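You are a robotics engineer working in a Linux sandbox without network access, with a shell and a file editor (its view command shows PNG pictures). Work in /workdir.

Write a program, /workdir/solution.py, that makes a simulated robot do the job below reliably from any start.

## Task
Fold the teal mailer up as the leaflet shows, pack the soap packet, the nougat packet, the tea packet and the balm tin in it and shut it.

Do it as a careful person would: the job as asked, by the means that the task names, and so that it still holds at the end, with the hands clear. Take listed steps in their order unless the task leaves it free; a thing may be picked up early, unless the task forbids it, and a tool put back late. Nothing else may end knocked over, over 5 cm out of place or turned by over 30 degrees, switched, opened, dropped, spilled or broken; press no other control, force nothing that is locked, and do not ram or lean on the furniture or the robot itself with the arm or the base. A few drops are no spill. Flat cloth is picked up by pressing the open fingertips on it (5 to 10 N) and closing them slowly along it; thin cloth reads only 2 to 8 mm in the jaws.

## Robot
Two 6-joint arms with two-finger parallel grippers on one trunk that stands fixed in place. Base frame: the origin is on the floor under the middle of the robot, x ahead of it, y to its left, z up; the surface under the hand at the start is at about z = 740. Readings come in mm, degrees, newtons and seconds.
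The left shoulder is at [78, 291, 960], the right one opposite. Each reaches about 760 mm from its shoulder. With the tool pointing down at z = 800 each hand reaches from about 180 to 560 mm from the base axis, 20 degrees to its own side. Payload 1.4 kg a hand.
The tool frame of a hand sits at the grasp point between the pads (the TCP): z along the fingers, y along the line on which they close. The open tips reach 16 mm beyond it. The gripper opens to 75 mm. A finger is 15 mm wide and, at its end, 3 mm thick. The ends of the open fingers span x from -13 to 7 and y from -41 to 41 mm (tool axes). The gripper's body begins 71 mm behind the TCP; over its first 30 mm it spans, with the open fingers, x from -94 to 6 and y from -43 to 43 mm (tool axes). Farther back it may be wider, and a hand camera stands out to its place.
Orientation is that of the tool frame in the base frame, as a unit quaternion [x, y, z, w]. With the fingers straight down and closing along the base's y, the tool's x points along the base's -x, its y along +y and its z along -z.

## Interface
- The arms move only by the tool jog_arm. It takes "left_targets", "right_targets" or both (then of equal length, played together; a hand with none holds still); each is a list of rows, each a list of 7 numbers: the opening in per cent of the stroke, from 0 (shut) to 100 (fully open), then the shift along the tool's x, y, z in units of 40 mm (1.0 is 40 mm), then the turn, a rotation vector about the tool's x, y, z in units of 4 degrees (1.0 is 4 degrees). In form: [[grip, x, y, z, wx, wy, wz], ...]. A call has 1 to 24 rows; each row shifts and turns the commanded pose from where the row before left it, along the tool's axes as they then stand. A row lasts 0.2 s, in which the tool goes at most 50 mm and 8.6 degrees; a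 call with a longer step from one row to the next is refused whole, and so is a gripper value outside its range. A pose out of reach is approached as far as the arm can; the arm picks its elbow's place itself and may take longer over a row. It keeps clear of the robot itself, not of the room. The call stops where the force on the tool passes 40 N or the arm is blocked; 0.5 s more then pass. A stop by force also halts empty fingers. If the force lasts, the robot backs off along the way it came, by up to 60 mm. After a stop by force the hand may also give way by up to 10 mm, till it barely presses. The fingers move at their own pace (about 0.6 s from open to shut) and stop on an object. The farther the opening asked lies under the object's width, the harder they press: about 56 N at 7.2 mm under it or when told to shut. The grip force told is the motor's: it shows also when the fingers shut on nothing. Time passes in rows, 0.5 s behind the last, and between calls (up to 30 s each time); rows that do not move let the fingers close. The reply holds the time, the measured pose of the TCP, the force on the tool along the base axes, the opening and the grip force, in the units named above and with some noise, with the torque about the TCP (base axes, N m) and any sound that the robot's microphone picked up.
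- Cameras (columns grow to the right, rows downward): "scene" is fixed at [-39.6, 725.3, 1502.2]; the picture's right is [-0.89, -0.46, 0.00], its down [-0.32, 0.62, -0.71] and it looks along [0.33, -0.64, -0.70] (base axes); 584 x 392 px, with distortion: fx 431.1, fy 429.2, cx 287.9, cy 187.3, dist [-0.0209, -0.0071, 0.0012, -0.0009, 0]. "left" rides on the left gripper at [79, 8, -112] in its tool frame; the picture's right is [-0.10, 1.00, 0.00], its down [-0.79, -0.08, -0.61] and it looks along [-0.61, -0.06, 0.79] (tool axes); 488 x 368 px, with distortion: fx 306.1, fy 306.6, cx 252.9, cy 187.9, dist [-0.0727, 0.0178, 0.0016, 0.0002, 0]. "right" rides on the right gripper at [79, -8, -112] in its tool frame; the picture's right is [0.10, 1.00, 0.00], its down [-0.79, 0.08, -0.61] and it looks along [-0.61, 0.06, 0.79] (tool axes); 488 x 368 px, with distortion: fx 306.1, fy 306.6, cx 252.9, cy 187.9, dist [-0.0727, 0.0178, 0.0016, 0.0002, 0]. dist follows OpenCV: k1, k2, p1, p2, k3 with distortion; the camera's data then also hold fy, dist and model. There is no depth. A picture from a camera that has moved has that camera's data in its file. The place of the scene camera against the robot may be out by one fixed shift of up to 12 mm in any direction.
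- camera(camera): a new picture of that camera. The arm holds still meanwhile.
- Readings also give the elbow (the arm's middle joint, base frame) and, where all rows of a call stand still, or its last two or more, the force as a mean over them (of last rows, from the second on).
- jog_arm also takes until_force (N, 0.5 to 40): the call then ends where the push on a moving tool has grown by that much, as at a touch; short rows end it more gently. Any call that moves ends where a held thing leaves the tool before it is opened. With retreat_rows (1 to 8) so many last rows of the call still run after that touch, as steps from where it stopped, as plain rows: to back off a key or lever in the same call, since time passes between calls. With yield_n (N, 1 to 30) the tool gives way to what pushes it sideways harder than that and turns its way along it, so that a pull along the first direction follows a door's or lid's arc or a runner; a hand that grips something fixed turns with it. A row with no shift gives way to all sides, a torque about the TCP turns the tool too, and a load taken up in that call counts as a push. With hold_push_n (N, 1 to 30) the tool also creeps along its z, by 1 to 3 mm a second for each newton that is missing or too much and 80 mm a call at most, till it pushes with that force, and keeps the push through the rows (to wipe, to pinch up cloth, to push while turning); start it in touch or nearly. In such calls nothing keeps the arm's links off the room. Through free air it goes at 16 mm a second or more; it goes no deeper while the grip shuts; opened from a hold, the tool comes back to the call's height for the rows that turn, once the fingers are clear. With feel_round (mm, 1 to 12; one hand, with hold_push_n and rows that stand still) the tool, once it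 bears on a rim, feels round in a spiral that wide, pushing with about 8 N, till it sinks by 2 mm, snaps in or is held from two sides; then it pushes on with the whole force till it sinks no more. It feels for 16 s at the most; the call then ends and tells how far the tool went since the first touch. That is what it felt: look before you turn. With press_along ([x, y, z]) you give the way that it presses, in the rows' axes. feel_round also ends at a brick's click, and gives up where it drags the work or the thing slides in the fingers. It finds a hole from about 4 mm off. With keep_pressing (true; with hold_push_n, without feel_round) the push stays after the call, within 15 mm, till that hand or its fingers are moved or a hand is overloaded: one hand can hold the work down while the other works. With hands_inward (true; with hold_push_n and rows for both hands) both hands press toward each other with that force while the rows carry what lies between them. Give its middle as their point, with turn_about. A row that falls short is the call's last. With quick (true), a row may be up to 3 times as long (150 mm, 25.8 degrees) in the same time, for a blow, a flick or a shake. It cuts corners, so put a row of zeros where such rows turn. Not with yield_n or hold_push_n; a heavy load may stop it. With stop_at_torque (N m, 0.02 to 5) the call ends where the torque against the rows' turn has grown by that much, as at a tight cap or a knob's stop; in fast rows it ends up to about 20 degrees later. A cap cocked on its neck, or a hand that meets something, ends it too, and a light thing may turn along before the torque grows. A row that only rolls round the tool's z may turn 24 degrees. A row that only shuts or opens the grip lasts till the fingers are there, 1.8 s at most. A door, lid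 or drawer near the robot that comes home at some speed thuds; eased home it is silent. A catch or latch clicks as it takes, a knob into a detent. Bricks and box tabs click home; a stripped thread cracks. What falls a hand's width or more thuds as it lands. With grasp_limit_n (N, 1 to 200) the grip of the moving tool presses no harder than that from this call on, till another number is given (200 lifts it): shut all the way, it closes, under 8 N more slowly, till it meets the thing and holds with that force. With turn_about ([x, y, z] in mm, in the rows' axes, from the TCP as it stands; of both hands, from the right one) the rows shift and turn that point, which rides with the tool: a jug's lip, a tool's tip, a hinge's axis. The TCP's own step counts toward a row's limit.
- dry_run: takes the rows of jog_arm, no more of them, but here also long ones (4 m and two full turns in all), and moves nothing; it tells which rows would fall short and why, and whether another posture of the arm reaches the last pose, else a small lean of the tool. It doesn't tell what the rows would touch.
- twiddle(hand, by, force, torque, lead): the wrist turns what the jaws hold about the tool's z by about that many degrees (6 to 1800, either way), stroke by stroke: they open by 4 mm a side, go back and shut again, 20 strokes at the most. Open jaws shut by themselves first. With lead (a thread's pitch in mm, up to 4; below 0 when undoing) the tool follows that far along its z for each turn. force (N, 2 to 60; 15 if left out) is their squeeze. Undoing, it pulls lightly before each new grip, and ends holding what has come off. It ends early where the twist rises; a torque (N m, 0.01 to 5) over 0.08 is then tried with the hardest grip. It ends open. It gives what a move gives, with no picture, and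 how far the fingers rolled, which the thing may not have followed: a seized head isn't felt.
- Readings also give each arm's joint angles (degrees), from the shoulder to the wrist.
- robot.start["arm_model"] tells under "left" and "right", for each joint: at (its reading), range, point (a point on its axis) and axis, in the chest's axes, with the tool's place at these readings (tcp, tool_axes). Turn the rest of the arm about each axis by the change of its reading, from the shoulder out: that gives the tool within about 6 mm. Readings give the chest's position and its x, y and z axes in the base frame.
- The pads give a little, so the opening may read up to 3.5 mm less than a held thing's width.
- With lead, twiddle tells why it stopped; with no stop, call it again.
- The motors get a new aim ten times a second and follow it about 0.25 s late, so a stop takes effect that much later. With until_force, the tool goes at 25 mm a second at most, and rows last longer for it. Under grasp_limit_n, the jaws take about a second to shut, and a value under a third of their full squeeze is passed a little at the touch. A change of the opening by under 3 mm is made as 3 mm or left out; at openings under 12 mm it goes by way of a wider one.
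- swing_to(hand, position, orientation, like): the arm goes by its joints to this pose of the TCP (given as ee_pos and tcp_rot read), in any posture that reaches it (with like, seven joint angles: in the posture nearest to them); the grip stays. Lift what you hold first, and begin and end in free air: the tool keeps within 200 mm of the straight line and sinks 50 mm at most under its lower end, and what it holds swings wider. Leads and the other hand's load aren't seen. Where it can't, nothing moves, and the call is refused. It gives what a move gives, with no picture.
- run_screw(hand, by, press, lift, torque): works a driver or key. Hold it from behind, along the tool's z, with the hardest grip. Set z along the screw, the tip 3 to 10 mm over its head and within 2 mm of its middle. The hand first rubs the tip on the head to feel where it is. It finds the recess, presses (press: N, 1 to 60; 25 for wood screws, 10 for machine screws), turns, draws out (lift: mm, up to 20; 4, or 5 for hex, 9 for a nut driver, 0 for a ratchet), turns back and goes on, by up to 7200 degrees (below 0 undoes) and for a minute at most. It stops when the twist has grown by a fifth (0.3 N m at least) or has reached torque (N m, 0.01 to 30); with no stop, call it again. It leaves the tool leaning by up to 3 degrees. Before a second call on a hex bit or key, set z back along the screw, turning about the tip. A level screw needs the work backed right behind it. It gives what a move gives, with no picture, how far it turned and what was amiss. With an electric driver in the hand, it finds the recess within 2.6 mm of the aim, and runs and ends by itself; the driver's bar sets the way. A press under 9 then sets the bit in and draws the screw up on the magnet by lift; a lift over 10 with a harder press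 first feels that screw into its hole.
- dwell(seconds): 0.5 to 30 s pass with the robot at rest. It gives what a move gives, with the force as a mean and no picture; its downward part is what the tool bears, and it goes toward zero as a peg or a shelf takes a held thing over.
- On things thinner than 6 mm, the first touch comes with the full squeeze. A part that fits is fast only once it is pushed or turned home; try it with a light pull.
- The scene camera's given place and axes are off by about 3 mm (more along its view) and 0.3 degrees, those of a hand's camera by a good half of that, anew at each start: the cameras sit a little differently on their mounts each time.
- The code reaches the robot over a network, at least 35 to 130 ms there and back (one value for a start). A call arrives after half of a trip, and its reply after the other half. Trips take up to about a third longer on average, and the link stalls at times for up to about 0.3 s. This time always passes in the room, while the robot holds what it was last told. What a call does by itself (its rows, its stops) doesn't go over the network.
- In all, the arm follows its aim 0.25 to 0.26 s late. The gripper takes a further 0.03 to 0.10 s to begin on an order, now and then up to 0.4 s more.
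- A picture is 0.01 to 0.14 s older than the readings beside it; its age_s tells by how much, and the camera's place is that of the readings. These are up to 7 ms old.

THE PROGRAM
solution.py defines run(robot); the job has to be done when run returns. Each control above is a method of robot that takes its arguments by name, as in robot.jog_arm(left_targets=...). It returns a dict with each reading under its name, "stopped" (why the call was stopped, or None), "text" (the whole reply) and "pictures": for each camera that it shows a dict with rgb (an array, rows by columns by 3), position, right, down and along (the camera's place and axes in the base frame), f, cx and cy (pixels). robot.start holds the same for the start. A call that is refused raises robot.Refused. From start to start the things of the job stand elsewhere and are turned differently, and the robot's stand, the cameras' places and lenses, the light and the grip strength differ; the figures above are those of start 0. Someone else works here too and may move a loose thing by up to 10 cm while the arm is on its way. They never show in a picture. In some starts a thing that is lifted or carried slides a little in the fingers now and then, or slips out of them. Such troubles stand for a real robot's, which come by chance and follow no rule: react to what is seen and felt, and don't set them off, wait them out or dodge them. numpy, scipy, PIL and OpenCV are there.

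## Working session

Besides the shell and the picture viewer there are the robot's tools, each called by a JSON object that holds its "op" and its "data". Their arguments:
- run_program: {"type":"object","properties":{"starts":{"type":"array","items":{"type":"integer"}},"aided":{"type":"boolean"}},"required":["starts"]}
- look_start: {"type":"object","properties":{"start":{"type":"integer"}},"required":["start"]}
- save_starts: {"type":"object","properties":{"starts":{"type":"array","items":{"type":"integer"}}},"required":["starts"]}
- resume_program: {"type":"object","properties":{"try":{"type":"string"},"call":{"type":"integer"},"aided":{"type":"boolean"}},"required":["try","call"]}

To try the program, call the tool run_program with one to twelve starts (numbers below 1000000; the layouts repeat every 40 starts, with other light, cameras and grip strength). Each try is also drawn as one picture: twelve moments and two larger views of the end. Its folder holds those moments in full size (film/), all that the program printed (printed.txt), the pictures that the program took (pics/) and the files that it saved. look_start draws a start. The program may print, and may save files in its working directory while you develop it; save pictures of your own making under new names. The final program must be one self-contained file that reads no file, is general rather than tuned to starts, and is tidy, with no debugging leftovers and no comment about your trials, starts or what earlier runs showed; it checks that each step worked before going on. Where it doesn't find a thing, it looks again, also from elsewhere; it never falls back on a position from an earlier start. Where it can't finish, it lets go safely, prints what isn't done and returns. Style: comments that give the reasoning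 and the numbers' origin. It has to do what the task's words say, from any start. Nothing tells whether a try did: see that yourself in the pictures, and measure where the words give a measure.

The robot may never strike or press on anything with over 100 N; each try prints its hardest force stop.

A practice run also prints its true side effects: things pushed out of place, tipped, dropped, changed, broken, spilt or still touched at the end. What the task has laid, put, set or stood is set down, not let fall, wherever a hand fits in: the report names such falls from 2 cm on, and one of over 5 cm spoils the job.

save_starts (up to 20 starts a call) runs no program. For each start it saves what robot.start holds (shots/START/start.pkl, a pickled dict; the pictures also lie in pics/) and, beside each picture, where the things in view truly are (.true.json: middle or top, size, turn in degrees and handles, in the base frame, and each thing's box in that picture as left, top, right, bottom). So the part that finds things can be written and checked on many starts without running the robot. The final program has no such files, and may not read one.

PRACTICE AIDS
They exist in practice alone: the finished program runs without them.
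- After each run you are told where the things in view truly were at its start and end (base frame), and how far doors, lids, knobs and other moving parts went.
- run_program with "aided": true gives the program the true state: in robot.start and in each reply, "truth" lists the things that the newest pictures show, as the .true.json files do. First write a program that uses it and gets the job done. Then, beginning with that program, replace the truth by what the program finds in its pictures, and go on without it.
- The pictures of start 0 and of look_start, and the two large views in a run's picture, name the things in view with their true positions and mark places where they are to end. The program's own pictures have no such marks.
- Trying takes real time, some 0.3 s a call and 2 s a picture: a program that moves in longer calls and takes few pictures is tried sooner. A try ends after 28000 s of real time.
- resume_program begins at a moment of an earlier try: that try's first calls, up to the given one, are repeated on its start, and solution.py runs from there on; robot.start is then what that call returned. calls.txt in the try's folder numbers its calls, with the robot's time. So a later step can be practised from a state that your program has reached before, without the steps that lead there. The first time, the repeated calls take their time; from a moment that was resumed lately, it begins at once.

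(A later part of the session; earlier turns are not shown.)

```bash
cd /workdir && cat src/ia_shove.py && cat src/f_fold.py && cat dev.py && cat full.sh mg.sh
```

```text
# ------------------------------------------------------- lining the blank up

# The flat blank can't be gripped, so a fingertip pushes it by its rim. It then slides and turns
# about its centroid as if the table's friction acted on a ring of this radius.
CENTROID, FRICTION_RADIUS = np.array([0.0, 55.0]), 130.0
# Places on the rim with room for the fingertip, and the direction square to the rim there.
RIM = [(40, -114.6, 90), (80, -114.6, 90), (146.5, -80, 180), (146.5, 80, 180), (195, -52.2, 90), (195, 52.2, -90),
       (218.8, -28, 180), (218.8, 28, 180), (135, 182, 180), (111, 208.4, -109), (81.9, 243, 180), (15, 275.8, -90),
       (46, 275.8, -90)]
RIM += [(-x, y, 180 - a) for x, y, a in RIM]
SHOVES = np.array([(*place, length) for place in RIM for length in (20, 40, 65, 95, 130, 170)], float)
RUN_UP = 18.0       # the fingertip lands this far from the rim: half its width and the error of a look


def as_complex(points):
    return points[..., 0] + 1j * points[..., 1]


def as_points(numbers):
    return np.stack([numbers.real, numbers.imag], -1)


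def slide(centre, heading, shoves, shares):
    """The blank's centroid and heading, and the fingertip's place, that share of the way through
    each shove. All are complex numbers in the base frame."""
    arm, way = as_complex(shoves[..., :2] - CENTROID), np.exp(1j * np.radians(shoves[..., 2]))
    curve = (arm.conj() * way).imag / FRICTION_RADIUS ** 2 + 1e-9
    path = shares * shoves[..., 3] / np.abs(way + 1j * curve * arm)
    turned = np.exp(1j * curve * path)
    centre, heading = centre + heading * way * (turned - 1) / (1j * curve), heading * turned
    return centre, heading, centre + heading * arm


class Shover(Packer):
    """Brings the flat blank to lie across the table, where both hands can reach its long walls."""

    jammed = ()     # the places on the rim at which the fingertip got stuck

    def misplaced(self, centre, heading, slack=1.0):
        """How far (mm, a degree counting 2.5) the blank is from that pose; the lid may lie to either side."""
        near = max(335, self.table.near + 80)
        across = np.abs(centre.imag + 15 * np.sign(heading.real)) - 25 * slack
        ahead = np.abs(centre.real - (near + 425) / 2) - max(425 - near, 20) / 2 - 12 * (slack - 1)
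        askew = np.degrees(np.arcsin(np.abs(heading.imag).clip(0, 1))) - 5 * slack
        return np.linalg.norm(np.maximum([across, ahead, 2.5 * askew], 0), axis=0)

    def crowding(self, points, margin):
        """How far points come within a margin of the leaflet or a thing."""
        room = self.table.to_leaflet[cell_of(as_points(points))]
        for thing in self.things:
            room = np.minimum(room, np.abs(points - as_complex(thing.place[:2, 3])) - 36)
        return np.maximum(margin - room, 0)

    def shove_costs(self, centre, heading):
        """For each of some poses and every shove: the pose that follows, and what speaks against it."""
        centre, heading = centre[:, None, None], heading[:, None, None]
        centres, headings, tips = slide(centre, heading, SHOVES[:, None], np.linspace(0, 1, 4))
        tips[..., 0] -= RUN_UP * (heading * np.exp(1j * np.radians(SHOVES[:, None, 2])))[..., 0]
        rim = centres[..., None] + headings[..., None] * as_complex(OUTLINE[::2] - CENTROID)
        reach = np.minimum(np.abs(tips - (60 + 300j)), np.abs(tips - (60 - 300j)))
        on_table = self.table.to_edge
        unsafe = ((reach > 620) | (tips.real < 235) | (on_table[cell_of(as_points(tips))] < 16)
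                  | (self.crowding(tips, 35) > 0)).any(-1)
        # The blank must not come nearer to the leaflet or the table's edge than it is, or than is safe.
        crowded = self.crowding(rim, 10).max(-1) + np.maximum(75 - on_table[cell_of(as_points(centres))], 0)
        worse = (crowded - crowded[..., :1]).max(-1)
        cost = 14 + 0.06 * SHOVES[:, 3] + 0.15 * np.maximum(reach - 520, 0).max(-1) + 15 * worse + 1e4 * unsafe
        return centres[..., -1], headings[..., -1], cost, 3 * crowded[..., -1]

    def blank_state(self):
        """The blank's centroid and heading as complex numbers."""
        return as_complex(apply(self.box, (*CENTROID, 0))), np.exp(1j * np.radians(yaw_of(self.box)))

    def plan_shoves(self):
        """The shoves, ranked by the best that a beam search of four moves makes of each."""
        centre, heading = (np.array([v]) for v in self.blank_state())
        spent, best, first = np.zeros(1), np.full(len(SHOVES), np.inf), None
        for _ in range(4):
            centre, heading, cost, crowded = self.shove_costs(centre, heading)
            first = np.arange(len(SHOVES)) if first is None else np.repeat(first, len(SHOVES))
            centre, heading, spent = centre.ravel(), heading.ravel(), (spent[:, None] + cost).ravel()
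            left = self.misplaced(centre, heading) + crowded.ravel()
            total = spent + left + 15 * (left > 0)
            np.minimum.at(best, first, total)
            # Of plans that end alike only the cheapest goes on, which keeps the beam varied.
            order = np.argsort(total)
            keys = np.c_[as_points(centre / 25), np.angle(heading) / 0.15].round()[order]
            kept = order[np.sort(np.unique(keys, axis=0, return_index=True)[1])[:70]]
            centre, heading, spent, first = centre[kept], heading[kept], spent[kept], first[kept]
        return [SHOVES[i] for i in np.argsort(best) if best[i] < 5e3]

    def digging(self, hand, place, way):
        """By how many newtons the soft arm presses harder on the table for each newton of drag.
        Near 1, the fingertip jams."""
        arm = self.rig.arms[hand]
        q = arm.posture(place)
        return arm.yielding(q, way)[2] / arm.yielding(q, UP)[2]

    def shove_path(self, shove):
        """A hand that can do this shove, its poses, and the forces that keep the tip sliding on the table."""
        centre, heading = self.blank_state()
        tips = slide(centre, heading, shove, np.linspace(0, 1, int(shove[3] / 8) + 1))[2]
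        tips = np.r_[tips[0] - np.array([RUN_UP, 12, 6]) * heading * np.exp(1j * np.radians(shove[2])), tips]
        points = np.c_[as_points(tips), np.full(len(tips), TABLE - 1)]
        ways = [unit(way) for way in np.gradient(points, axis=0)]
        pushes = [3.5 * way - 6.0 * UP for way in ways]
        for hand in sorted(HANDS, key=lambda h: np.linalg.norm(points.mean(0) - self.rig.arms[h].points[0])):
            out = bearing(points.mean(0) - self.rig.arms[hand].points[0])
            for lean, aside in product((0, 15, 30, 42, -15), (0, 70, -70, 105, -105)):
                rot = hand_down(out + aside, lean, out)
                poses = [pose(p - rot @ (0, 0, TIP), rot) for p in points]
                checked = [poses[0], poses[len(poses) // 2], poses[-1]]
                if (self.is_free(hand, [shifted(poses[0], UP * 60), *checked, shifted(poses[-1], UP * 60)])
                        and self.rig.ease(hand, poses[::3], pushes[::3]) > 2
                        and max(self.digging(hand, poses[i], ways[i]) for i in (0, -1)) < 0.5):
                    return hand, poses, pushes
        return None

    def shove(self):
        """Do the best shove that a hand can reach."""
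        rig = self.rig
        for shove in self.plan_shoves()[:40]:
            if tuple(shove[:2]) not in self.jammed[-3:] and (path := self.shove_path(shove)):
                break
        else:
            raise Trouble("no fingertip can get at the blank's rim")
        hand, poses, pushes = path
        note('shove', hand, shove)
        self.stow(other(hand))
        rig.travel({hand: shifted(poses[0], UP * 60)}, {hand: 0})
        rig.move(hand, shifted(poses[0], UP * 14), pace=25)
        rig.settle(hand, shifted(poses[0], UP * 14), most=12)
        self.press(hand, shifted(rig.aim[hand], UP * -14), 6)
        rig.play({hand: poses + poses[-1:] * 2}, pushes={hand: pushes})
        push, way = pushes[-1], unit(poses[-1][:3, 3] - poses[-2][:3, 3])
        # Friction varies, so what is left of the way is made up with more push.
        for _ in range(3):
            lag = (poses[-1] - rig.where(hand))[:3, 3] @ way
            note('   lag', round(lag))
            if not 8 < lag < 70:
                break
            push = push + way * min(3, lag / (rig.arms[hand].yielding(rig.joints(hand), way) @ way))
            rig.play({hand: poses[-1:] * 3}, pushes={hand: [push]})
        if lag > 25:
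            self.jammed += (tuple(shove[:2]),)
        rig.back_off(hand, [shifted(rig.where(hand), UP * 60)], push, pace=10)
        centre, heading, _ = slide(*self.blank_state(), shove, 1.0)
        self.box = flat_pose(*as_points(centre - heading * as_complex(CENTROID)), np.degrees(np.angle(heading)))

    def see_blank(self):
        """Find the flat blank anew from both sides."""
        self.park(*HANDS, out=220)
        views = [self.rig.look(h) for h in HANDS]
        self.box, _, (agreement, _) = fit_mailer(views, search_blank(views)[0], {})
        note('blank', self.box[:2, 3].round(), round(yaw_of(self.box)), round(agreement, 2))
        if agreement < 0.7:
            self.find_blank()

    def line_up(self):
        """Shove and look in turn. As the leaflet may leave little room, less and less is asked for."""
        slacks = iter(np.linspace(1.7, 3.3, 17))

        def in_place():
            self.see_blank()
            return self.misplaced(*self.blank_state(), slack=next(slacks)) == 0

        self.persist("the blank won't be pushed into place", self.shove, in_place, tries=16)
# ----------------------------------------------------------------- folding

class Crease:
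    """A point on a crease of the blank lying on the table, the direction from its flap to
    the panel that the flap folds onto, and the flap's length."""

    def __init__(self, x, y, inward, length):
        self.point, self.inward, self.length = np.array([x, y, 0.0]), inward, length

    def arc(self, radius, angle):
        """The point of the flap's underside at this radius when it is folded by `angle`."""
        across, out = level(self.inward), CARD / 2
        return (self.point + UP * out + radius * (UP * sind(angle) - across * cosd(angle))
                - out * (UP * cosd(angle) + across * sind(angle)))

    def normal(self, angle):
        """The direction in which the flap moves at that angle."""
        return UP * cosd(angle) + level(self.inward) * sind(angle)


class Folder:
    """Hand movements on the mailer, given in its frame."""

    def __init__(self, rig):
        self.rig = rig
        self.box = np.eye(4)
        self.angles = dict.fromkeys(HINGES, 0.0)
        self.rests = {}         # the angles at which the long walls stay when left alone
        self.misses = 0         # tries at the present fold that didn't hold

    def at(self, point, rot, jaw=0.0):
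        """The tool pose that puts the fingertips (or the one `jaw` mm along the tool's y) on a point."""
        return self.box @ pose(np.asarray(point, float) - rot @ (0, jaw, TIP), rot)

    def own(self, hand, point, rot, jaw=0.0):
        """The same for figures given for the right hand, mirrored across the box for the left."""
        if hand == RIGHT:
            return self.at(point, rot, jaw)
        return self.at(np.multiply(point, (-1, 1, 1)), rot * np.outer((-1, 1, 1), (1, -1, 1)), -jaw)

    def way(self, hand, direction):
        """A direction given for the right hand in the box frame, in the base frame."""
        return self.box[:3, :3] @ np.multiply(direction, (1 if hand == RIGHT else -1, 1, 1))

    def tip(self, hand, jaw=0.0):
        """Where the fingertips are in the box frame."""
        return apply(inv(self.box) @ self.rig.where(hand), (0, jaw, TIP))

    def choose(self, hand, options, path_of):
        """The first of several ways to hold the hand that keeps well off the joints' limits, else the best.
        Each gives poses and pushes, which have to be in reach even if the mailer slips 8 mm toward the robot."""
        scores = []
        for poses, pushes in map(path_of, options):
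            loaded = min(self.rig.ease(hand, [shifted(p, (x, 0, 0)) for p in poses], pushes) for x in (0, -8))
            scores.append(loaded if loaded < 0 else np.clip(self.rig.ease(hand, poses), 0, loaded))
            if scores[-1] > 12:
                break
        if max(scores) < 0:
            raise Trouble(f"the {hand} arm can't reach the mailer there")
        return options[int(np.argmax(scores))]

    def park(self, *hands, out=290.0, target=(410, 0, TABLE)):
        """Out of the other hand's way, with the camera on the middle of the table."""
        self.rig.travel({h: gaze((320, out * self.rig.arms[h].side, 1010), target) for h in hands},
                        {h: STROKE for h in hands})

    def stow(self, *hands):
        """Far out to the side, which leaves the whole middle to the other hand."""
        self.rig.travel({h: pose((310, 400 * self.rig.arms[h].side, 1000), hand_down(0, 12, 0)) for h in hands})

    def rise(self, hand, by=70.0):
        """Drop any push and go straight up."""
        aim = self.rig.aim[hand]
        self.rig.play({hand: [aim] + self.rig.steps(aim, [shifted(aim, UP * by)], 25)})

    def press(self, hand, target, force, jaw=0.0):
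        """Come down on a pose from 12 mm above, slowly as the table is hard, and lean on it."""
        rig = self.rig
        rows = rig.steps(rig.aim[hand], [shifted(target, UP * 12)], 25)
        rows += rig.steps(rows[-1], [target], 4)
        pushes = [np.zeros(3)] * len(rows) + [(0, 0, -f, jaw) for f in np.linspace(3, force, 5)]
        rig.play({hand: rows + [target] * 6}, pushes={hand: pushes})

    def prise_path(self, crease, heading, pitch, inside=11.0):
        """The hand's pose for a roll and an opening, with one fingertip `inside` mm from the crease on
        the panel that stays down; and that fingertip's place along the jaws, as a share of the opening."""
        across = level(crease.inward)
        jaw = np.sign(hand_down(heading)[:, 1] @ across) / 2

        def rolled(angle, width):
            rot = turn(np.cross(UP, across), angle) @ hand_down(heading, pitch, heading)
            return self.at(crease.point + across * inside + UP * CARD, rot, jaw * width)

        return rolled, jaw

    def prise(self, hand, creases, pitches, roll=45.0):
        """Lift a flap off the table. No fingertip gets under flat card, so one finger presses beside
        the crease while the other squeezes the flap's edge, and the hand rolls about the first."""
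        rig = self.rig
        flat, force = -2.5, 26.0        # the outer finger stands on the table, a card's thickness lower

        def path(option):
            (rolled, jaw), width = self.prise_path(*option, 15), option[0].length + 11
            lean = (*(4 * self.box[:3, :3] @ level(option[0].inward) - force * UP), 1.1 * jaw * width)
            return ([shifted(rolled(flat, STROKE), UP * 60), rolled(flat, STROKE),
< truncated lines 273-281 >
...pen jaws span a flap with 17 mm to spare, and the hand skids a few as it bears down.
        for _ in range(3):
            rolled = self.prise_path(*option, inside)[0]
            self.press(hand, rolled(flat, STROKE), force, 0.55 * jaw * STROKE)
            short = 11 - (self.tip(hand, jaw * STROKE) - crease.point) @ level(crease.inward)
            note('  short', round(short, 1))
            if abs(short) < 2:
                break
            inside += short
        # The pressing finger slides under a squeeze of more than about 15 N. Should it do so under less,
        # the set widths keep it from crossing the crease before the flap is steep enough to stop it.
        lean = 4 * inward - force * UP
        rig.play({hand: [rolled(flat, g) for g in np.r_[np.linspace(STROKE, width, 4)[1:], [width] * 3]]},
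                 {hand: crease.length + 1}, {hand: [(*lean, 0.6 * jaw * width)]}, grasp_limit_n=13)
        note('prise', option[0].point[:2], option[1:], 'caught', rig.gap(hand), rig.reading[hand + '_grasp_force'])
        width = min(width, max(crease.length, rig.gap(hand)))
        angles = np.r_[np.arange(flat, roll, 3), [roll] * 3]
        rig.play({hand: [rolled(a, width - 3 * a / roll) for a in angles]},
                 {hand: crease.length + 1 - 3.1 * np.searchsorted((12, 24, 36), angles)},
                 {hand: [(*lean, 1.1 * jaw * width)]})
        kept = rig.reading[hand + "_grasp_force"] > 4
        note('  kept', rig.gap(hand), rig.reading[hand + "_grasp_force"])
        rig.play({hand: [rolled(roll, width)] * 3}, {hand: STROKE},
                 {hand: [(0, 0, -f, jaw * width) for f in (force, force / 2, 0)]}, grasp_limit_n=200)
        rig.move(hand, shifted(rolled(roll * 0.8, width), UP * 25), shifted(rolled(roll / 3, width), UP * 75), pace=20)
        note('  off')
        return kept

    def back_wall(self, hand, bend=142.0):
        """Scoop up the lid by the prised tuck and bend the back wall far over, while the other hand pins
        the floor. Both work on one line along the blank, or they would turn it."""
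        rig, holder = self.rig, other(hand)
        back = Crease(0, 56.4, -90, 58)

        def mark(y, z, lean, x, swing):
            return self.own(hand, (x, y, z), rz(swing) @ hand_down(180, lean, -90))

        def pinned(x, swing):
            return self.own(hand, (x, -32, CARD + 2.5), rz(swing) @ hand_down(180, 54, 90))

        # Keys are y, z and the hand's lean. The tuck's edge lies at y = 276; the finger slides
        # down the rising lid until it bears on the back wall itself.
        scoop = [(292, 64, 55), (292, 14, 55), (290, 4, 55), (262, 4, 55)]
        lift = [(y, z, 57) for y, z in ((258, 30), (245, 80), (205, 125), (160, 150), (115, 140), (88, 95))]
        angles = np.linspace(80, bend, 7)
        sweep = [(*back.arc(50, a)[1:], np.interp(a, (80, 120, 145), (55, 38, 30))) for a in angles]
        swings = (0, 10, -10, 20, -20, 30, -30)
        # Of the lines within 45 mm of the blank's middle, take the one nearest to where the arms reach best.
        x = float(np.clip((395 - self.box[0, 3]) / self.way(hand, (1, 0, 0))[0], -45, 45))
        swing = self.choose(hand, swings, lambda s: ([mark(*key, x, s) for key in scoop + lift + sweep], None))
        pin = pinned(x, self.choose(holder, swings, lambda s: ([pinned(x, s)] * 2, [0 * UP, -20 * UP])))
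        scoop, lift, sweep = ([mark(*key, x, swing) for key in keys] for keys in (scoop, lift, sweep))
        note('back', round(x), swing)
        rig.travel({holder: shifted(pin, UP * 80), hand: scoop[0]}, {holder: 0, hand: 0})
        self.press(holder, pin, 20)
        rig.move(hand, scoop[1], pace=20)
        rig.move(hand, *scoop[2:], pace=5)
        note('under', self.tip(hand))
        rig.move(hand, *lift, pace=12)
        push, _ = rig.drive(hand, [(p, self.way(hand, back.normal(a))) for p, a in zip(sweep, angles)], 3, 8)
        rig.robot.dwell(seconds=10)
        rig.back_off(hand, sweep[-3::-2] + [mark(110, 75, 55, x, swing), mark(135, 205, 55, x + 40, swing)], push)
        self.rise(holder, 15)
        rig.move(holder, shifted(rig.aim[holder], self.box[:3, :3] @ (0, -90, 70)))
        note('off')

    def prise_front(self, hand):
        return self.prise(hand, [Crease(x, -56.4, 90, 58.2) for x in (45, -45, 70, -70, 25, -25)], (8, 15, 0, 22))

    def prise_tuck(self, hand):
        return self.prise(hand, [Crease(x, 224.3, -90, 51.5) for x in (0, 25, -25, 48, -48)], (0, 8, 15, 22, -15))
"""dev harness: loads src/*.py into one namespace, logs, checkpoints"""
import glob,pickle,os,time,traceback
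for _f in sorted(glob.glob('/workdir/src/*.py')): exec(compile(open(_f).read(),_f,'exec'))
np.set_printoptions(precision=1,suppress=True,linewidth=200)
def log(*a,**k):
    with open('log.txt','a') as f: print(*a,file=f,**k)
SHORT={'front wall':'F','back wall':'B','lid':'lid','tuck flap':'T','left front ear':'lfe','right front ear':'rfe','left back ear':'lbe','right back ear':'rbe','left outer wall':'lo','left wall top':'lt','left inner wall':'li','right outer wall':'ro','right wall top':'rt','right inner wall':'ri','left lid wing':'lw','right lid wing':'rw'}
class Spy:
    def __init__(s,robot,n=0):
        s.robot=robot;s.Refused=robot.Refused;s.start=dict(robot.start);s.n=n;s.truth={};s.see(robot.start);s.t=0
    def see(s,r):
        s.truth={t['name']:t for t in r.get('truth',[])}
    def __getattr__(s,name):
        def call(**kw):
            r=getattr(s.robot,name)(**kw);s.n+=1;s.see(r);s.t=r.get('time',s.t)
            if r.get('stopped'): log('   #%d stopped: %s'%(s.n,r['stopped']))
            for l in r['text'].split('\n'):
                if any(w in l for w in('short','heard')): log('   #%d'%s.n,l[:200])
            return r
        return call
    def angles(s): return {v:s.truth['teal mailer '+k]['now'] for k,v in SHORT.items() if 'teal mailer '+k in s.truth}
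    def state(s,only=None):
        m=s.truth.get('teal mailer');a=s.angles()
        return ('' if only else '#%d '%s.n)+s.delta(dict(a,**(dict(x=m['centre'][0],y=m['centre'][1],yaw=m['yaw'],tilt=m['tilt']) if m else {})))
    seen={}
    def delta(s,a):
        ch={k:v for k,v in a.items() if abs(v-s.seen.get(k,0))>=(0.6 if k in "FB" else 1.5)};s.seen.update(ch);return ' '.join(f'{k}={v:.0f}' for k,v in ch.items())
    def box(s):
        m=s.truth['teal mailer'];return pose([*m['centre'][:2],740],rz(m['yaw']))
def save(name,rig,**kw):
    d={k:v for k,v in rig.__dict__.items() if k!='robot'}
    pickle.dump(dict(rig=d,n=rig.robot.n,**kw),open(f'ck_{name}.pkl','wb'));log(f'== ck {name} at call {rig.robot.n} t={rig.robot.t:.0f}')
def load(robot,run,name):
    d=pickle.load(open(glob.glob(f'/workdir/runs/{run}*/ck_{name}.pkl'.replace('/*/','/'))[0],'rb'))
    rig=Rig.__new__(Rig);rig.__dict__.update(d['rig']);rig.robot=Spy(robot,d['n']);return rig,d
def tipT(B,p,R): return B@pose(np.array(p,float)-R@[0,0,TIP],R)
def tip(rig,h,B): return apply(inv(B)@rig.where(h),[0,0,TIP])
def shot(rig,*cams):
    for c in cams or ['scene']: rig.picture(c)
def relocate(rig,h,B):
    v=rig.picture(h);f=fit_camera(v,inv(B)@v.place,(30,20,12,8,5,3,3))
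    Bn=v.place@inv(f[0]);p=apply(inv(Bn)@rig.where(h),[0,0,TIP]);w=apply(Bn,[p[0],p[1],0])
    R=rz(yaw_of(Bn));return pose([*(w-R@[p[0],p[1],0])[:2],740],R)
def ptT(B,p,R,pt): return B@pose(np.array(p,float)-R@np.array(pt,float),R)
def ptat(rig,h,B,pt): return apply(inv(B)@rig.where(h),pt)
def leanof(rig,h,B):
    z=(inv(B)@rig.where(h))[:3,2];return np.degrees([np.arctan2(z[0],-z[2]),np.arctan2(z[1],-z[2])])
def segd(a0,a1,b0,b1):
    u=a1-a0;v=b1-b0;w=a0-b0
    a=(u*u).sum(-1)+1e-9;b=(u*v).sum(-1);c=(v*v).sum(-1)+1e-9;d=(u*w).sum(-1);e=(v*w).sum(-1)
    s=np.clip((b*e-c*d)/(a*c-b*b+1e-6),0,1);t=np.clip((b*s+e)/c,0,1);s=np.clip((b*t-d)/a,0,1)
    return np.linalg.norm(w+s[...,None]*u-t[...,None]*v,axis=-1)
CAPN=['motor','back','front','cam','brk','rail','f+','f-','g+','g-','fore','wrist','w2']
def capsules(arm,q,op):
    T,P,A=arm.chain(q);s=arm.side;o=op/2
    C=np.array([[-44,0,-170,-44,0,-110,34],[-80,-28,-87,-80,28,-87,17],[-10,-28,-87,-10,28,-87,17],[85,-8,-112,85,8,-112,24],[0,0,-110,70,0,-120,14],[-44,-45,-95,-44,45,-95,14],
     [0,o+2,12,0,o+12,-60,7],[0,-o-2,12,0,-o-12,-60,7],[0,o+2,12,-80,o+12,-58,7],[0,-o-2,12,-80,-o-12,-58,7]],float)
    return np.r_[apply(T,C[:,:3]),P[2:5]],np.r_[apply(T,C[:,3:6]),P[3:6]],np.r_[C[:,6],40,50,30]
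def clearance(arms,q,op=(0,0)):
    a0,a1,ra=capsules(arms[LEFT],q[0],op[0]);b0,b1,rb=capsules(arms[RIGHT],q[1],op[1])
    d=segd(a0[:,None],a1[:,None],b0[None],b1[None])-ra[:,None]-rb;i,j=np.unravel_index(d.argmin(),d.shape)
    return round(d.min()),CAPN[i],CAPN[j]
def offline(i=15):
    st=pickle.load(open(f'/workdir/shots/{i}/start.pkl','rb'));return {h:Arm(st,h) for h in HANDS}
def ik(arm,T,push=None):
    az=np.degrees(np.arctan2(T[1,3]-300*arm.side,T[0,3]-60));best=None
    for roll in (0,-80,80):
        c,q,m=arm.command_for(T,np.array([-az,30,90,60,90,roll]),push)
        if m<.5: return q
def guarded(f):
    def run(robot):
        t=time.time()
        try: f(robot)
        except Exception: log(traceback.format_exc()[-500:])
        log('wall %.0f'%(time.time()-t))
    return run
SPY=[None]
def note(*a,end=None): log(*a,'|',SPY[0].state(end) if SPY[0] else '',end=';  ' if end else None)
_load=load
def load(robot,run,name):
    rig,d=_load(robot,run,name);SPY[0]=rig.robot;return rig,d
def fresh(robot):
    SPY[0]=Spy(robot);return Rig(SPY[0])
def truebox(spy):
    m=spy.truth['teal mailer'];B=pose([*m['centre'][:2],740],rz(m['yaw']));P=[];Q=[]
    for k,t in spy.truth.items():
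        for nm,x in(('left outer wall',-98.3),('right outer wall',98.3)):
            if k.endswith(nm): P.append([x,0]);Q.append(t['pivot'][:2])
        for nm,y in(('front wall',-56.4),('back wall',56.4)):
            if k.endswith(nm): P.append([0,y]);Q.append(t['pivot'][:2])
    P=np.array(P+[[0,0]],float);Q=np.array(Q+[m['centre'][:2]])
    f=lambda x:np.r_[(P@rz(x[2])[:2,:2].T+x[:2]-Q).ravel(),x[2]-m['yaw']]
    x=least_squares(f,[*m['centre'][:2],m['yaw']]).x;return pose([x[0],x[1],740],rz(x[2]))
def cheat(F,off=(3.8,-.4,0)):
    F.rig.picture('scene');F.box=shifted(truebox(F.rig.robot),off);note('box',F.box[:2,3],round(yaw_of(F.box),1))
DEBUG=False
ALL=[]
def keep(name,obj):
    import gzip;pickle.dump(obj,open(name+'.pkl','wb'))
def renew(v,gap=0,rig=None):
    d=dict(rgb=v.rgb,right=v.place[:3,0],down=v.place[:3,1],along=v.place[:3,2],position=v.place[:3,3],f=v.focal[0],fy=v.focal[1],cx=v.centre[0],cy=v.centre[1],dist=v.dist)
    w=View(d,v.name)
    if v.name in HANDS: w.hide(v.place@inv(v.seat),gap)
    return w
def miss(F,thing,place):
    q='';t=F.rig.robot.truth.get(thing.name)
    if place is None: return None,q
    if not t: return place[:2,3].round(),q
    return place[:2,3].round(),'err',place[:2,3]-t['centre'][:2],0 if thing.round else round((yaw_of(place)-t['yaw']+90)%180-90),q
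def slim(v):
    w=View.__new__(View);w.__dict__.update({k:x for k,x in v.__dict__.items() if k not in('cool','teal','warm','hue','vivid','bright','chroma')});return w
def fat(v):
    w=renew(v);w.clear=v.clear;return w
LONG={'F':'front','B':'back','lid':'lid','T':'tuck','lfe':'left front ear','rfe':'right front ear','lbe':'left back ear','rbe':'right back ear','lo':'left outer','lt':'left top','li':'left inner','ro':'right outer','rt':'right top','ri':'right inner','lw':'left wing','rw':'right wing'}
SEEN=[]
def seen(F,views,before,doubtful,agreement):
    spy=F.rig.robot;tb=truebox(spy) if 'teal mailer' in spy.truth else None;ta=spy.angles()
    SEEN.append(dict(V=[slim(v) for v in views],before=before,doubtful=doubtful,fixed=F.fixed,box=F.box,angles=dict(F.angles),tb=tb,ta=dict(spy.seen),n=spy.n))
    bad={k:round(F.angles[LONG[k]]) for k,v in ta.items() if abs(F.angles[LONG[k]]-v)>7 or LONG[k] in doubtful}
    note('SEE',F.box[:2,3].round(),round(yaw_of(F.box),1),'' if tb is None else 'err %.0f %.0f %.1f'%(*(F.box-tb)[:2,3],wrap(yaw_of(F.box)-yaw_of(tb))),' '.join(f'{k}~{v}' for k,v in bad.items()),'%.2f'%agreement)
def ck(F,name): save(name,F.rig,F={k:v for k,v in F.__dict__.items() if k!='rig'})
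Arm.least=np.array([-148.,-88,24,-88,2,-118])
def resume(robot,run,name):
    rig,d=load(robot,run,name);F=Job(rig);F.__dict__.update(d['F']);return F
STAGES=['calibrate','clear_table','line_up','calibrate','stand_back_wall','face_robot','stand_front_wall','fold_ears','stand_outer_walls','lock_side_walls','pack_all','fold_wings','close_lid']
def stages(F,a=0,b=None):
    try:
        for i,n in list(enumerate(STAGES))[a:b]: getattr(F,n)();ck(F,str(i+1))
    finally:
        keep('views',dict(V=[(n,slim(v)) for n,v in ALL],hue=F.table and F.table.chroma));keep('seen',SEEN)
def auto(robot,*cands):
    """resume from whichever of the checkpoints 'run:ck' matches robot.start"""
    for c in cands:
        run,name=c.split(':')
        for f in glob.glob(f'/workdir/runs/{run}*/ck_{name}.pkl'):
            r=pickle.load(open(f,'rb'))['rig']['reading']
            if np.abs(np.array(r['left_joint angles']+r['right_joint angles'])-np.array(robot.start['left_joint angles']+robot.start['right_joint angles'])).max()<0.25 and abs(r['time']-robot.start['time'])<3:
                log('resumed',f.split('/')[-2],name);return resume(robot,f.split('/')[-2]+'/',name),int(name)
    raise Exception('no checkpoint matches')
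DEBUG_SKIP=[]
MODE=['H']
def spoil(F):
    """makes the first try at the right lock fail, to practise the second"""
    real=Job.draw_tabs;n=[0]
    def draw(self,hand):
        n[0]+=1
        return real(self,hand) if n[0]>7 else False
    Job.draw_tabs=draw
    return F
ROWS=[];STAGE=[0]
_play=Rig.play
def _recorded(self,paths,*a,**k):
    import sys
    f=sys._getframe(1);names=[]
    while f and len(names)<12: names.append(f.f_code.co_name);f=f.f_back
    for h,p in paths.items(): ROWS.append((STAGE[0],getattr(self.robot,'n',0),h,np.array(list(p)),[n for n in names if n not in('move','travel','persist','attempt','step','<lambda>','stages','run','press','fold','<module>')]))
    return _play(self,paths,*a,**k)
Rig.play=_recorded
def stages(F,a=0,b=None):
    try:
        for i,n in list(enumerate(STAGES))[a:b]: STAGE[0]=i+1;getattr(F,n)();ck(F,str(i+1))
    finally:
        keep('views',dict(V=[(n,slim(v)) for n,v in ALL],hue=F.table and F.table.chroma));keep('seen',SEEN);keep('rows',ROWS)
cat > /workdir/solution.py <<EOT
import sys;sys.path.insert(0,'/workdir')
from dev import *
@guarded
def run(robot):
    stages(Job(fresh(robot)),0${1:+,$1})
EOT
# mg.sh end 'pre-code' run:ck ...  -> solution.py resuming at whichever checkpoint matches
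end=$1; pre=$2; shift; shift
cat > /workdir/solution.py <<EOT
import sys;sys.path.insert(0,'/workdir')
import dev
from dev import *
@guarded
def run(robot):
    F,k=auto(robot,*'$*'.split())
    $pre
    stages(F,k,$end)
EOT
for c in "$@"; do grep -H "== ck ${c#*:} " /workdir/runs/${c%:*}*/log.txt | sed 's#/workdir/runs/##; s#/log.txt:==##'; done
```

{"op": "look_start", "data": {"start": 38}}

```text
time: 0.0
left_ee_pos: [337.3, 363.7, 951.6]
left_tcp_rot: [0.004, 1.0, 0.004, 0.003]
left_force: [-1.2, 0.2, 0.1]
left_wrist_torque: [-0.01, 0.0, -0.02]
left_opening: 74.9
left_grasp_force: 0.1
left_joint angles: [-11.0, 12.0, 0.0, 97.7, 69.9, 90.3, -11.5]
left_elbow: [134.1, 313.9, 1218.0]
right_ee_pos: [270.8, 22.8, 970.7]
right_tcp_rot: [-0.003, 1.0, -0.003, -0.004]
right_force: [-0.9, -0.7, 0.1]
right_wrist_torque: [0.04, 0.04, 0.04]
right_opening: 74.9
right_grasp_force: 0.0
right_joint angles: [51.7, 32.8, 0.0, 64.5, 83.3, 89.8, 51.4]
right_elbow: [161.0, -172.0, 1181.9]
chest position: [0.1, 0.2, 960.1]
chest axes: [[1.0, 0.0, 0.0], [0.0, 1.0, 0.0], [0.0, 0.0, 1.0]]
pictures: runs/136_start38/pics/000_scene.png, runs/136_start38/pics/000_right.png, runs/136_start38/pics/000_left.png
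```

View /workdir/runs/136_start38/pics/000_scene.png

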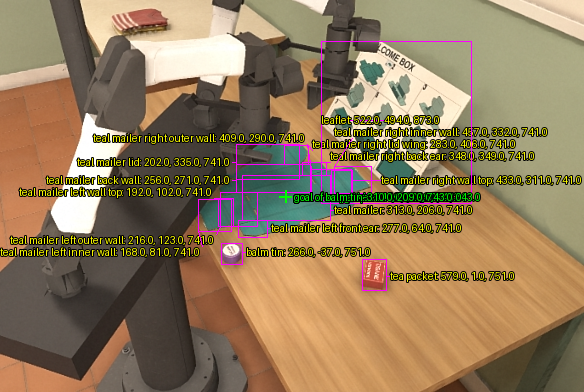

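```bash
cd /workdir && cat top38.py; cat src/c_view.py; cat src/a_geom.py | sed -n 1,110p
```

```text
from dev import *
import sys
d=pickle.load(open(sys.argv[1]+'/survey.pkl','rb'))
V=[fat(v) for v in d['V']]
import dev
G=np.stack(np.meshgrid(np.arange(-300,1100,2.),np.arange(-900,1000,2.),[TABLE],indexing='ij'),-1)[:,:,0]
acc=np.zeros(G.shape);n=np.zeros(G.shape[:2])
for v in V:
    p=v.project(G);c=v.sample(v.clear.astype(np.float32),p)>0.99
    acc+=v.sample(v.rgb.astype(np.float32),p)*c[...,None];n+=c
im=(acc/np.maximum(n,1)[...,None]).astype(np.uint8)[::-1,::-1].copy()
def px(x,y): return int((998-y)/2),int((1098-x)/2)
for x in range(-200,1100,200):
    cv2.line(im,px(x,-900),px(x,1000),(255,255,255),1);cv2.putText(im,str(x),px(x,990),0,.4,(255,255,0))
for y in range(-800,1000,200):
    cv2.line(im,px(-300,y),px(1100,y),(255,255,255),1);cv2.putText(im,str(y),px(1070,y),0,.4,(255,255,0))
for s in (-1,1): cv2.circle(im,px(60,300*s),300,(255,0,255),1);cv2.circle(im,px(60,300*s),5,(255,0,255),-1)
cv2.rectangle(im,px(150,422),px(-100,-422),(255,0,255),1)
cv2.imwrite('top.png',im[...,::-1])
# ----------------------------------------------------------------- pictures

# A map of the table: a cell every 4 mm, rows along the robot's x, columns along its y.
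CELL = 4.0
GROUND = np.dstack(np.broadcast_arrays(*np.ogrid[-200:900:CELL, -800:800:CELL], TABLE))


class View:
    """A picture with its camera's model."""

    def __init__(self, data, name):
        self.name = name
        self.rgb = np.asarray(data["rgb"])
        axes = np.array([data["right"], data["down"], data["along"]], float).T
        self.place = pose(data["position"], Rotation.from_matrix(axes).as_matrix())
        self.focal = np.array([data["f"], data.get("fy", data["f"])], float)
        self.centre = np.array([data["cx"], data["cy"]], float)
        self.dist = np.array(data.get("dist", np.zeros(5)), float)
        r, g, b = cv2.split(cv2.GaussianBlur(self.rgb.astype(np.float32), (0, 0), 0.7))
        # Teal has much less red than green and blue, wood much more, and the grey robot
        # lies between; the 30 keeps the grain of dark pixels from counting as colour.
        self.cool = ((g + b) / 2 - r) / (r + g + b + 30)
        self.teal = self.cool > 0.07
        self.warm = (self.cool < -0.08) & (r > 70)
        # Log ratios of red and blue to green don't change with brightness, and a cast only shifts them.
        self.chroma, self.bright = np.log(np.dstack([r + 4, b + 4]) / (g + 4)[..., None]), np.maximum(r, g)
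        self.clear = np.ones(r.shape, np.uint8)

    def hide(self, tool, gap):
        """Mark what the camera's own gripper covers: two pyramids of fingers on the body."""
        sections = (((-8, 7), 3, TIP), ((-50, 7), 20, -25), ((-94, 8), 30, -62))
        parts = [[(x, side * (gap / 2 + y), z) for xs, thick, z in sections for x in xs for y in (0, thick)]
                 for side in (-1, 1)]
        parts.append([(x, y, z) for x in (-96, 8) for y in (-46, 46) for z in (-68, -90)])
        self.clear = cv2.erode(1 - self.cover([apply(tool, corners) for corners in parts]), np.ones((9, 9)))

    def project(self, points, place=None):
        """The pixels at which points show, with the camera at its own place or at another."""
        place = self.place if place is None else place
        local = (np.asarray(points, float) - place[:3, 3]) @ place[:3, :3]
        depth = np.maximum(local[..., 2], 1e-3)
        x, y = local[..., 0] / depth, local[..., 1] / depth
        k1, k2, p1, p2, k3 = self.dist
        r2 = np.minimum(x * x + y * y, 1.5)     # beyond the picture the polynomial folds back
        radial = 1 + r2 * (k1 + r2 * (k2 + r2 * k3))
        flat = np.stack([x * radial + 2 * p1 * x * y + p2 * (r2 + 2 * x * x),
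                         y * radial + p1 * (r2 + 2 * y * y) + 2 * p2 * x * y], -1)
        return np.clip(flat * self.focal + self.centre, -1e4, 1e4)

    @staticmethod
    def sample(image, pixels):
        pixels = np.asarray(pixels, np.float32)
        grid = pixels.reshape(-1, pixels.shape[-2], 2)
        values = cv2.remap(image.astype(np.float32), grid[..., 0], grid[..., 1], cv2.INTER_LINEAR)
        return values.reshape(pixels.shape[:-1] + image.shape[2:])

    def from_above(self, image, height=0.0):
        """An image of this camera laid on the table's map; 0 where it shows nothing of it."""
        ahead = (GROUND - self.place[:3, 3]) @ self.place[:3, 2] > 0
        return self.sample(image * self.clear, self.project(GROUND + (0, 0, height))) * ahead

    def cover(self, solids):
        """The mask of what these convex solids, each given by its corners, cover in the picture."""
        mask = np.zeros(self.clear.shape, np.uint8)
        pixels = np.round(self.project(np.vstack(solids)) * 8).astype(np.int32)
        for corners in np.split(pixels, np.cumsum([len(s) for s in solids[:-1]], dtype=int)):
            cv2.fillConvexPoly(mask, cv2.convexHull(corners), 1, shift=3)
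        return mask


class Silhouette:
    """Fits a model to pictures by the pixels that it covers: each pixel votes for or against being covered."""

    def __init__(self, views, votes, solids_of):
        self.views, self.solids_of = views, solids_of
        self.votes = [(vote * view.clear).astype(np.float32) for view, vote in zip(views, votes)]

    def covers(self, x):
        solids = self.solids_of(x)
        return [view.cover(solids) for view in self.views]

    def score(self, x):
        return sum(cv2.sumElems(cv2.copyTo(vote, cover))[0] for vote, cover in zip(self.votes, self.covers(x)))

    def agreement(self, x):
        """The mean vote of the covered pixels, and their number."""
        count = sum(int((cover & view.clear).sum()) for view, cover in zip(self.views, self.covers(x)))
        return self.score(x) / max(count, 1), count

    def climb(self, x, steps, scales, cost=lambda x: 0.0):
        """Step along each parameter for as long as that gains, with ever finer steps."""
        x = np.array(x, float)
        best = self.score(x) - cost(x)
        for scale in scales:
            for _ in range(8):
                before = best
                for step in np.diag(steps)[np.nonzero(steps)] * scale:
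                    for way in (step, -step):
                        moved = False
                        while (value := self.score(x + way) - cost(x + way)) > best:
                            x, best, moved = x + way, value, True
                        if moved:
                            break
                if best == before:
                    break
        return x, best
"""Folds a die-cut mailer up, packs four things into it and shuts it.

1. The flat blank serves as a target to calibrate the arms, whose readings are off by several degrees.
2. The things are laid aside, and the blank is pushed to where both hands reach it.
3. The tray is folded in the leaflet's order: long walls, ears, outer side walls, inner walls with their tabs.
4. The things are packed, the lid's wings and tuck are folded, and the lid is shut.

A crease springs back by 40 to 70 degrees, so it is bent that much too far and held for some seconds.
After each step a jointed model of the mailer is fitted to the hand cameras' pictures, and the step is
repeated until it is seen to have held.

Units are mm, degrees, newtons and seconds; poses are 4 x 4 matrices. Unless a comment says otherwise, the
points of a hand's path are the mailer's sizes (see build_panels) plus room for the fingers, and the hand's
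tilts are those that keep the gripper's body off the table, the standing lid and the other hand.
"""

import re
from contextlib import suppress
from itertools import product

import cv2
import numpy as np
from scipy.optimize import least_squares
from scipy.spatial.transform import Rotation

LEFT, RIGHT = "left", "right"
HANDS = (LEFT, RIGHT)
TABLE = 740.0                               # the height of the table's top, as the task gives it
UP = np.array([0.0, 0.0, 1.0])
CAMERA = np.array([79.0, 0.0, -112.0])      # a hand camera's place in the tool frame


class Trouble(Exception):
    """A step could not be done, or did not hold."""


def other(hand):
    return RIGHT if hand == LEFT else LEFT


# ----------------------------------------------------------------- geometry

def unit(v):
    v = np.asarray(v, float)
    return v / np.linalg.norm(v)


def turn(axis, degrees):
    """Rotation matrix about a unit axis."""
    x, y, z = axis
    k = np.array([[0, -z, y], [z, 0, -x], [-y, x, 0.0]])
    a = np.radians(degrees)
    return np.eye(3) + np.sin(a) * k + (1 - np.cos(a)) * k @ k


def rx(degrees):
    return turn((1, 0, 0), degrees)


def ry(degrees):
    return turn((0, 1, 0), degrees)


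def rz(degrees):
    return turn((0, 0, 1), degrees)


def from_rotvec(degrees):
    angle = np.linalg.norm(degrees)
    return turn(np.asarray(degrees) / angle, angle) if angle > 1e-9 else np.eye(3)


def rotvec(rot):
    return np.degrees(cv2.Rodrigues(np.ascontiguousarray(rot))[0].ravel())


def pose(position=(0, 0, 0), rot=np.eye(3)):
    t = np.eye(4)
    t[:3, :3], t[:3, 3] = rot, position
    return t


def inv(t):
    return pose(-t[:3, :3].T @ t[:3, 3], t[:3, :3].T)


def apply(t, points):
    return np.asarray(points, float) @ t[:3, :3].T + t[:3, 3]


def shifted(t, by):
    return pose(t[:3, 3] + by, t[:3, :3])


def wrap(degrees):
    return (degrees + 180) % 360 - 180


def yaw_of(t):
    return np.degrees(np.arctan2(t[1, 0], t[0, 0]))


def cosd(a):
    return np.cos(np.radians(a))


def sind(a):
    return np.sin(np.radians(a))
```

```bash
cd /workdir && sed -n 110,150p src/a_geom.py; ls runs | grep start38; python top38.py runs/126_start38; cat runs/126_start38/log.txt | head -30
```

```text
def blend(a, b, share):
    """The pose that share of the way from a to b."""
    spin = rotvec(a[:3, :3].T @ b[:3, :3])
    return pose(a[:3, 3] + share * (b[:3, 3] - a[:3, 3]), a[:3, :3] @ from_rotvec(spin * share))


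def apart(a, b):
    """Distance (mm) and angle (degrees) between two poses."""
    return np.linalg.norm(a[:3, 3] - b[:3, 3]), np.linalg.norm(rotvec(a[:3, :3].T @ b[:3, :3]))


def hand_down(heading, lean=0.0, toward=0.0):
    """Tool axes with the fingers down and the gripper's back (its -x) facing `heading`;
    then the fingertips are swung by `lean` degrees to the direction `toward`."""
    return turn((sind(toward), -cosd(toward), 0), lean) @ rz(heading) @ np.diag([-1.0, 1, -1])


def level(degrees):
    """The horizontal unit vector with this bearing."""
    return np.array([cosd(degrees), sind(degrees), 0.0])


def bearing(v):
    return np.degrees(np.arctan2(v[1], v[0]))


def gaze(position, target):
    """The tool pose at `position` from which the hand's camera sees `target` above the fingers,
    that is 24 degrees from the tool's z toward the gripper's back."""
    rot = hand_down(0)
    for _ in range(4):
        sight = np.subtract(target, position) - rot @ CAMERA
        slant = np.degrees(np.arctan2(np.hypot(*sight[:2]), -sight[2]))
        rot = hand_down(bearing(sight), slant - 24, bearing(sight))
    return pose(position, rot)
125_start38
126_start38
128_start38
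136_start38
blank [316. 204.] 42 0.76 | #0 x=313 y=206 yaw=41
calibrated [6, 6] 0.72 [299.6 215.7] 42.9 | #39 
== ck 1 at call 39 t=60
spot soap packet None | #61 
spot nougat packet None | #61 
spot tea packet [568.  32.] | #61 
spot balm tin [268. -48.] | #61 
  see balm tin [262. -28.] err [-4.   9.4] 0  0.97  | #64 
TROUBLE there is no room for the balm tin | #64 
  see balm tin [263. -28.] err [-3.4  9. ] 0  0.97  | #72 
TROUBLE there is no room for the balm tin | #72 
  see balm tin [262. -28.] err [-3.6  9. ] 0  0.97  | #80 
TROUBLE there is no room for the balm tin | #80 
  see balm tin [263. -28.] err [-3.4  9.4] 0  0.97  | #88 
TROUBLE there is no room for the balm tin | #88 
  see balm tin [262. -28.] err [-3.6  9.4] 0  0.97  | #96 
TROUBLE there is no room for the balm tin | #96 
  see balm tin [263. -28.] err [-3.2  9. ] 0  0.97  | #104 
TROUBLE there is no room for the balm tin | #104 
  see balm tin [262. -28.] err [-4.  9.] 0  0.97  | #112 
TROUBLE there is no room for the balm tin | #112 
  see balm tin [262. -28.] err [-4.  9.] 0  0.97  | #120 
TROUBLE there is no room for the balm tin | #120 
  see balm tin [262. -28.] err [-3.6  9. ] 0  0.97  | #128 
:b]: getattr(F,n)();ck(F,str(i+1))
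                                             ~~~~~~~~~~~~^^
  File "/workdir/src/i_things.py", line 278, in clear_table
    self.persist(f"the {thing.name} is still in the way", lambda: self.set_aside(thing), cleared, tries=8)
    ~~~~~~~~~~~~^^^^^^^^^^^^^^^^^^^^^^^^^^^^^^^^^^^^^^^^^^^^^^^^^^^^^^^^^^^^^^^^^^^^^^^^^^^^^^^^^^^^^^^^^^
  File "/workdir/src/i_things.py", line 293, in persist
```

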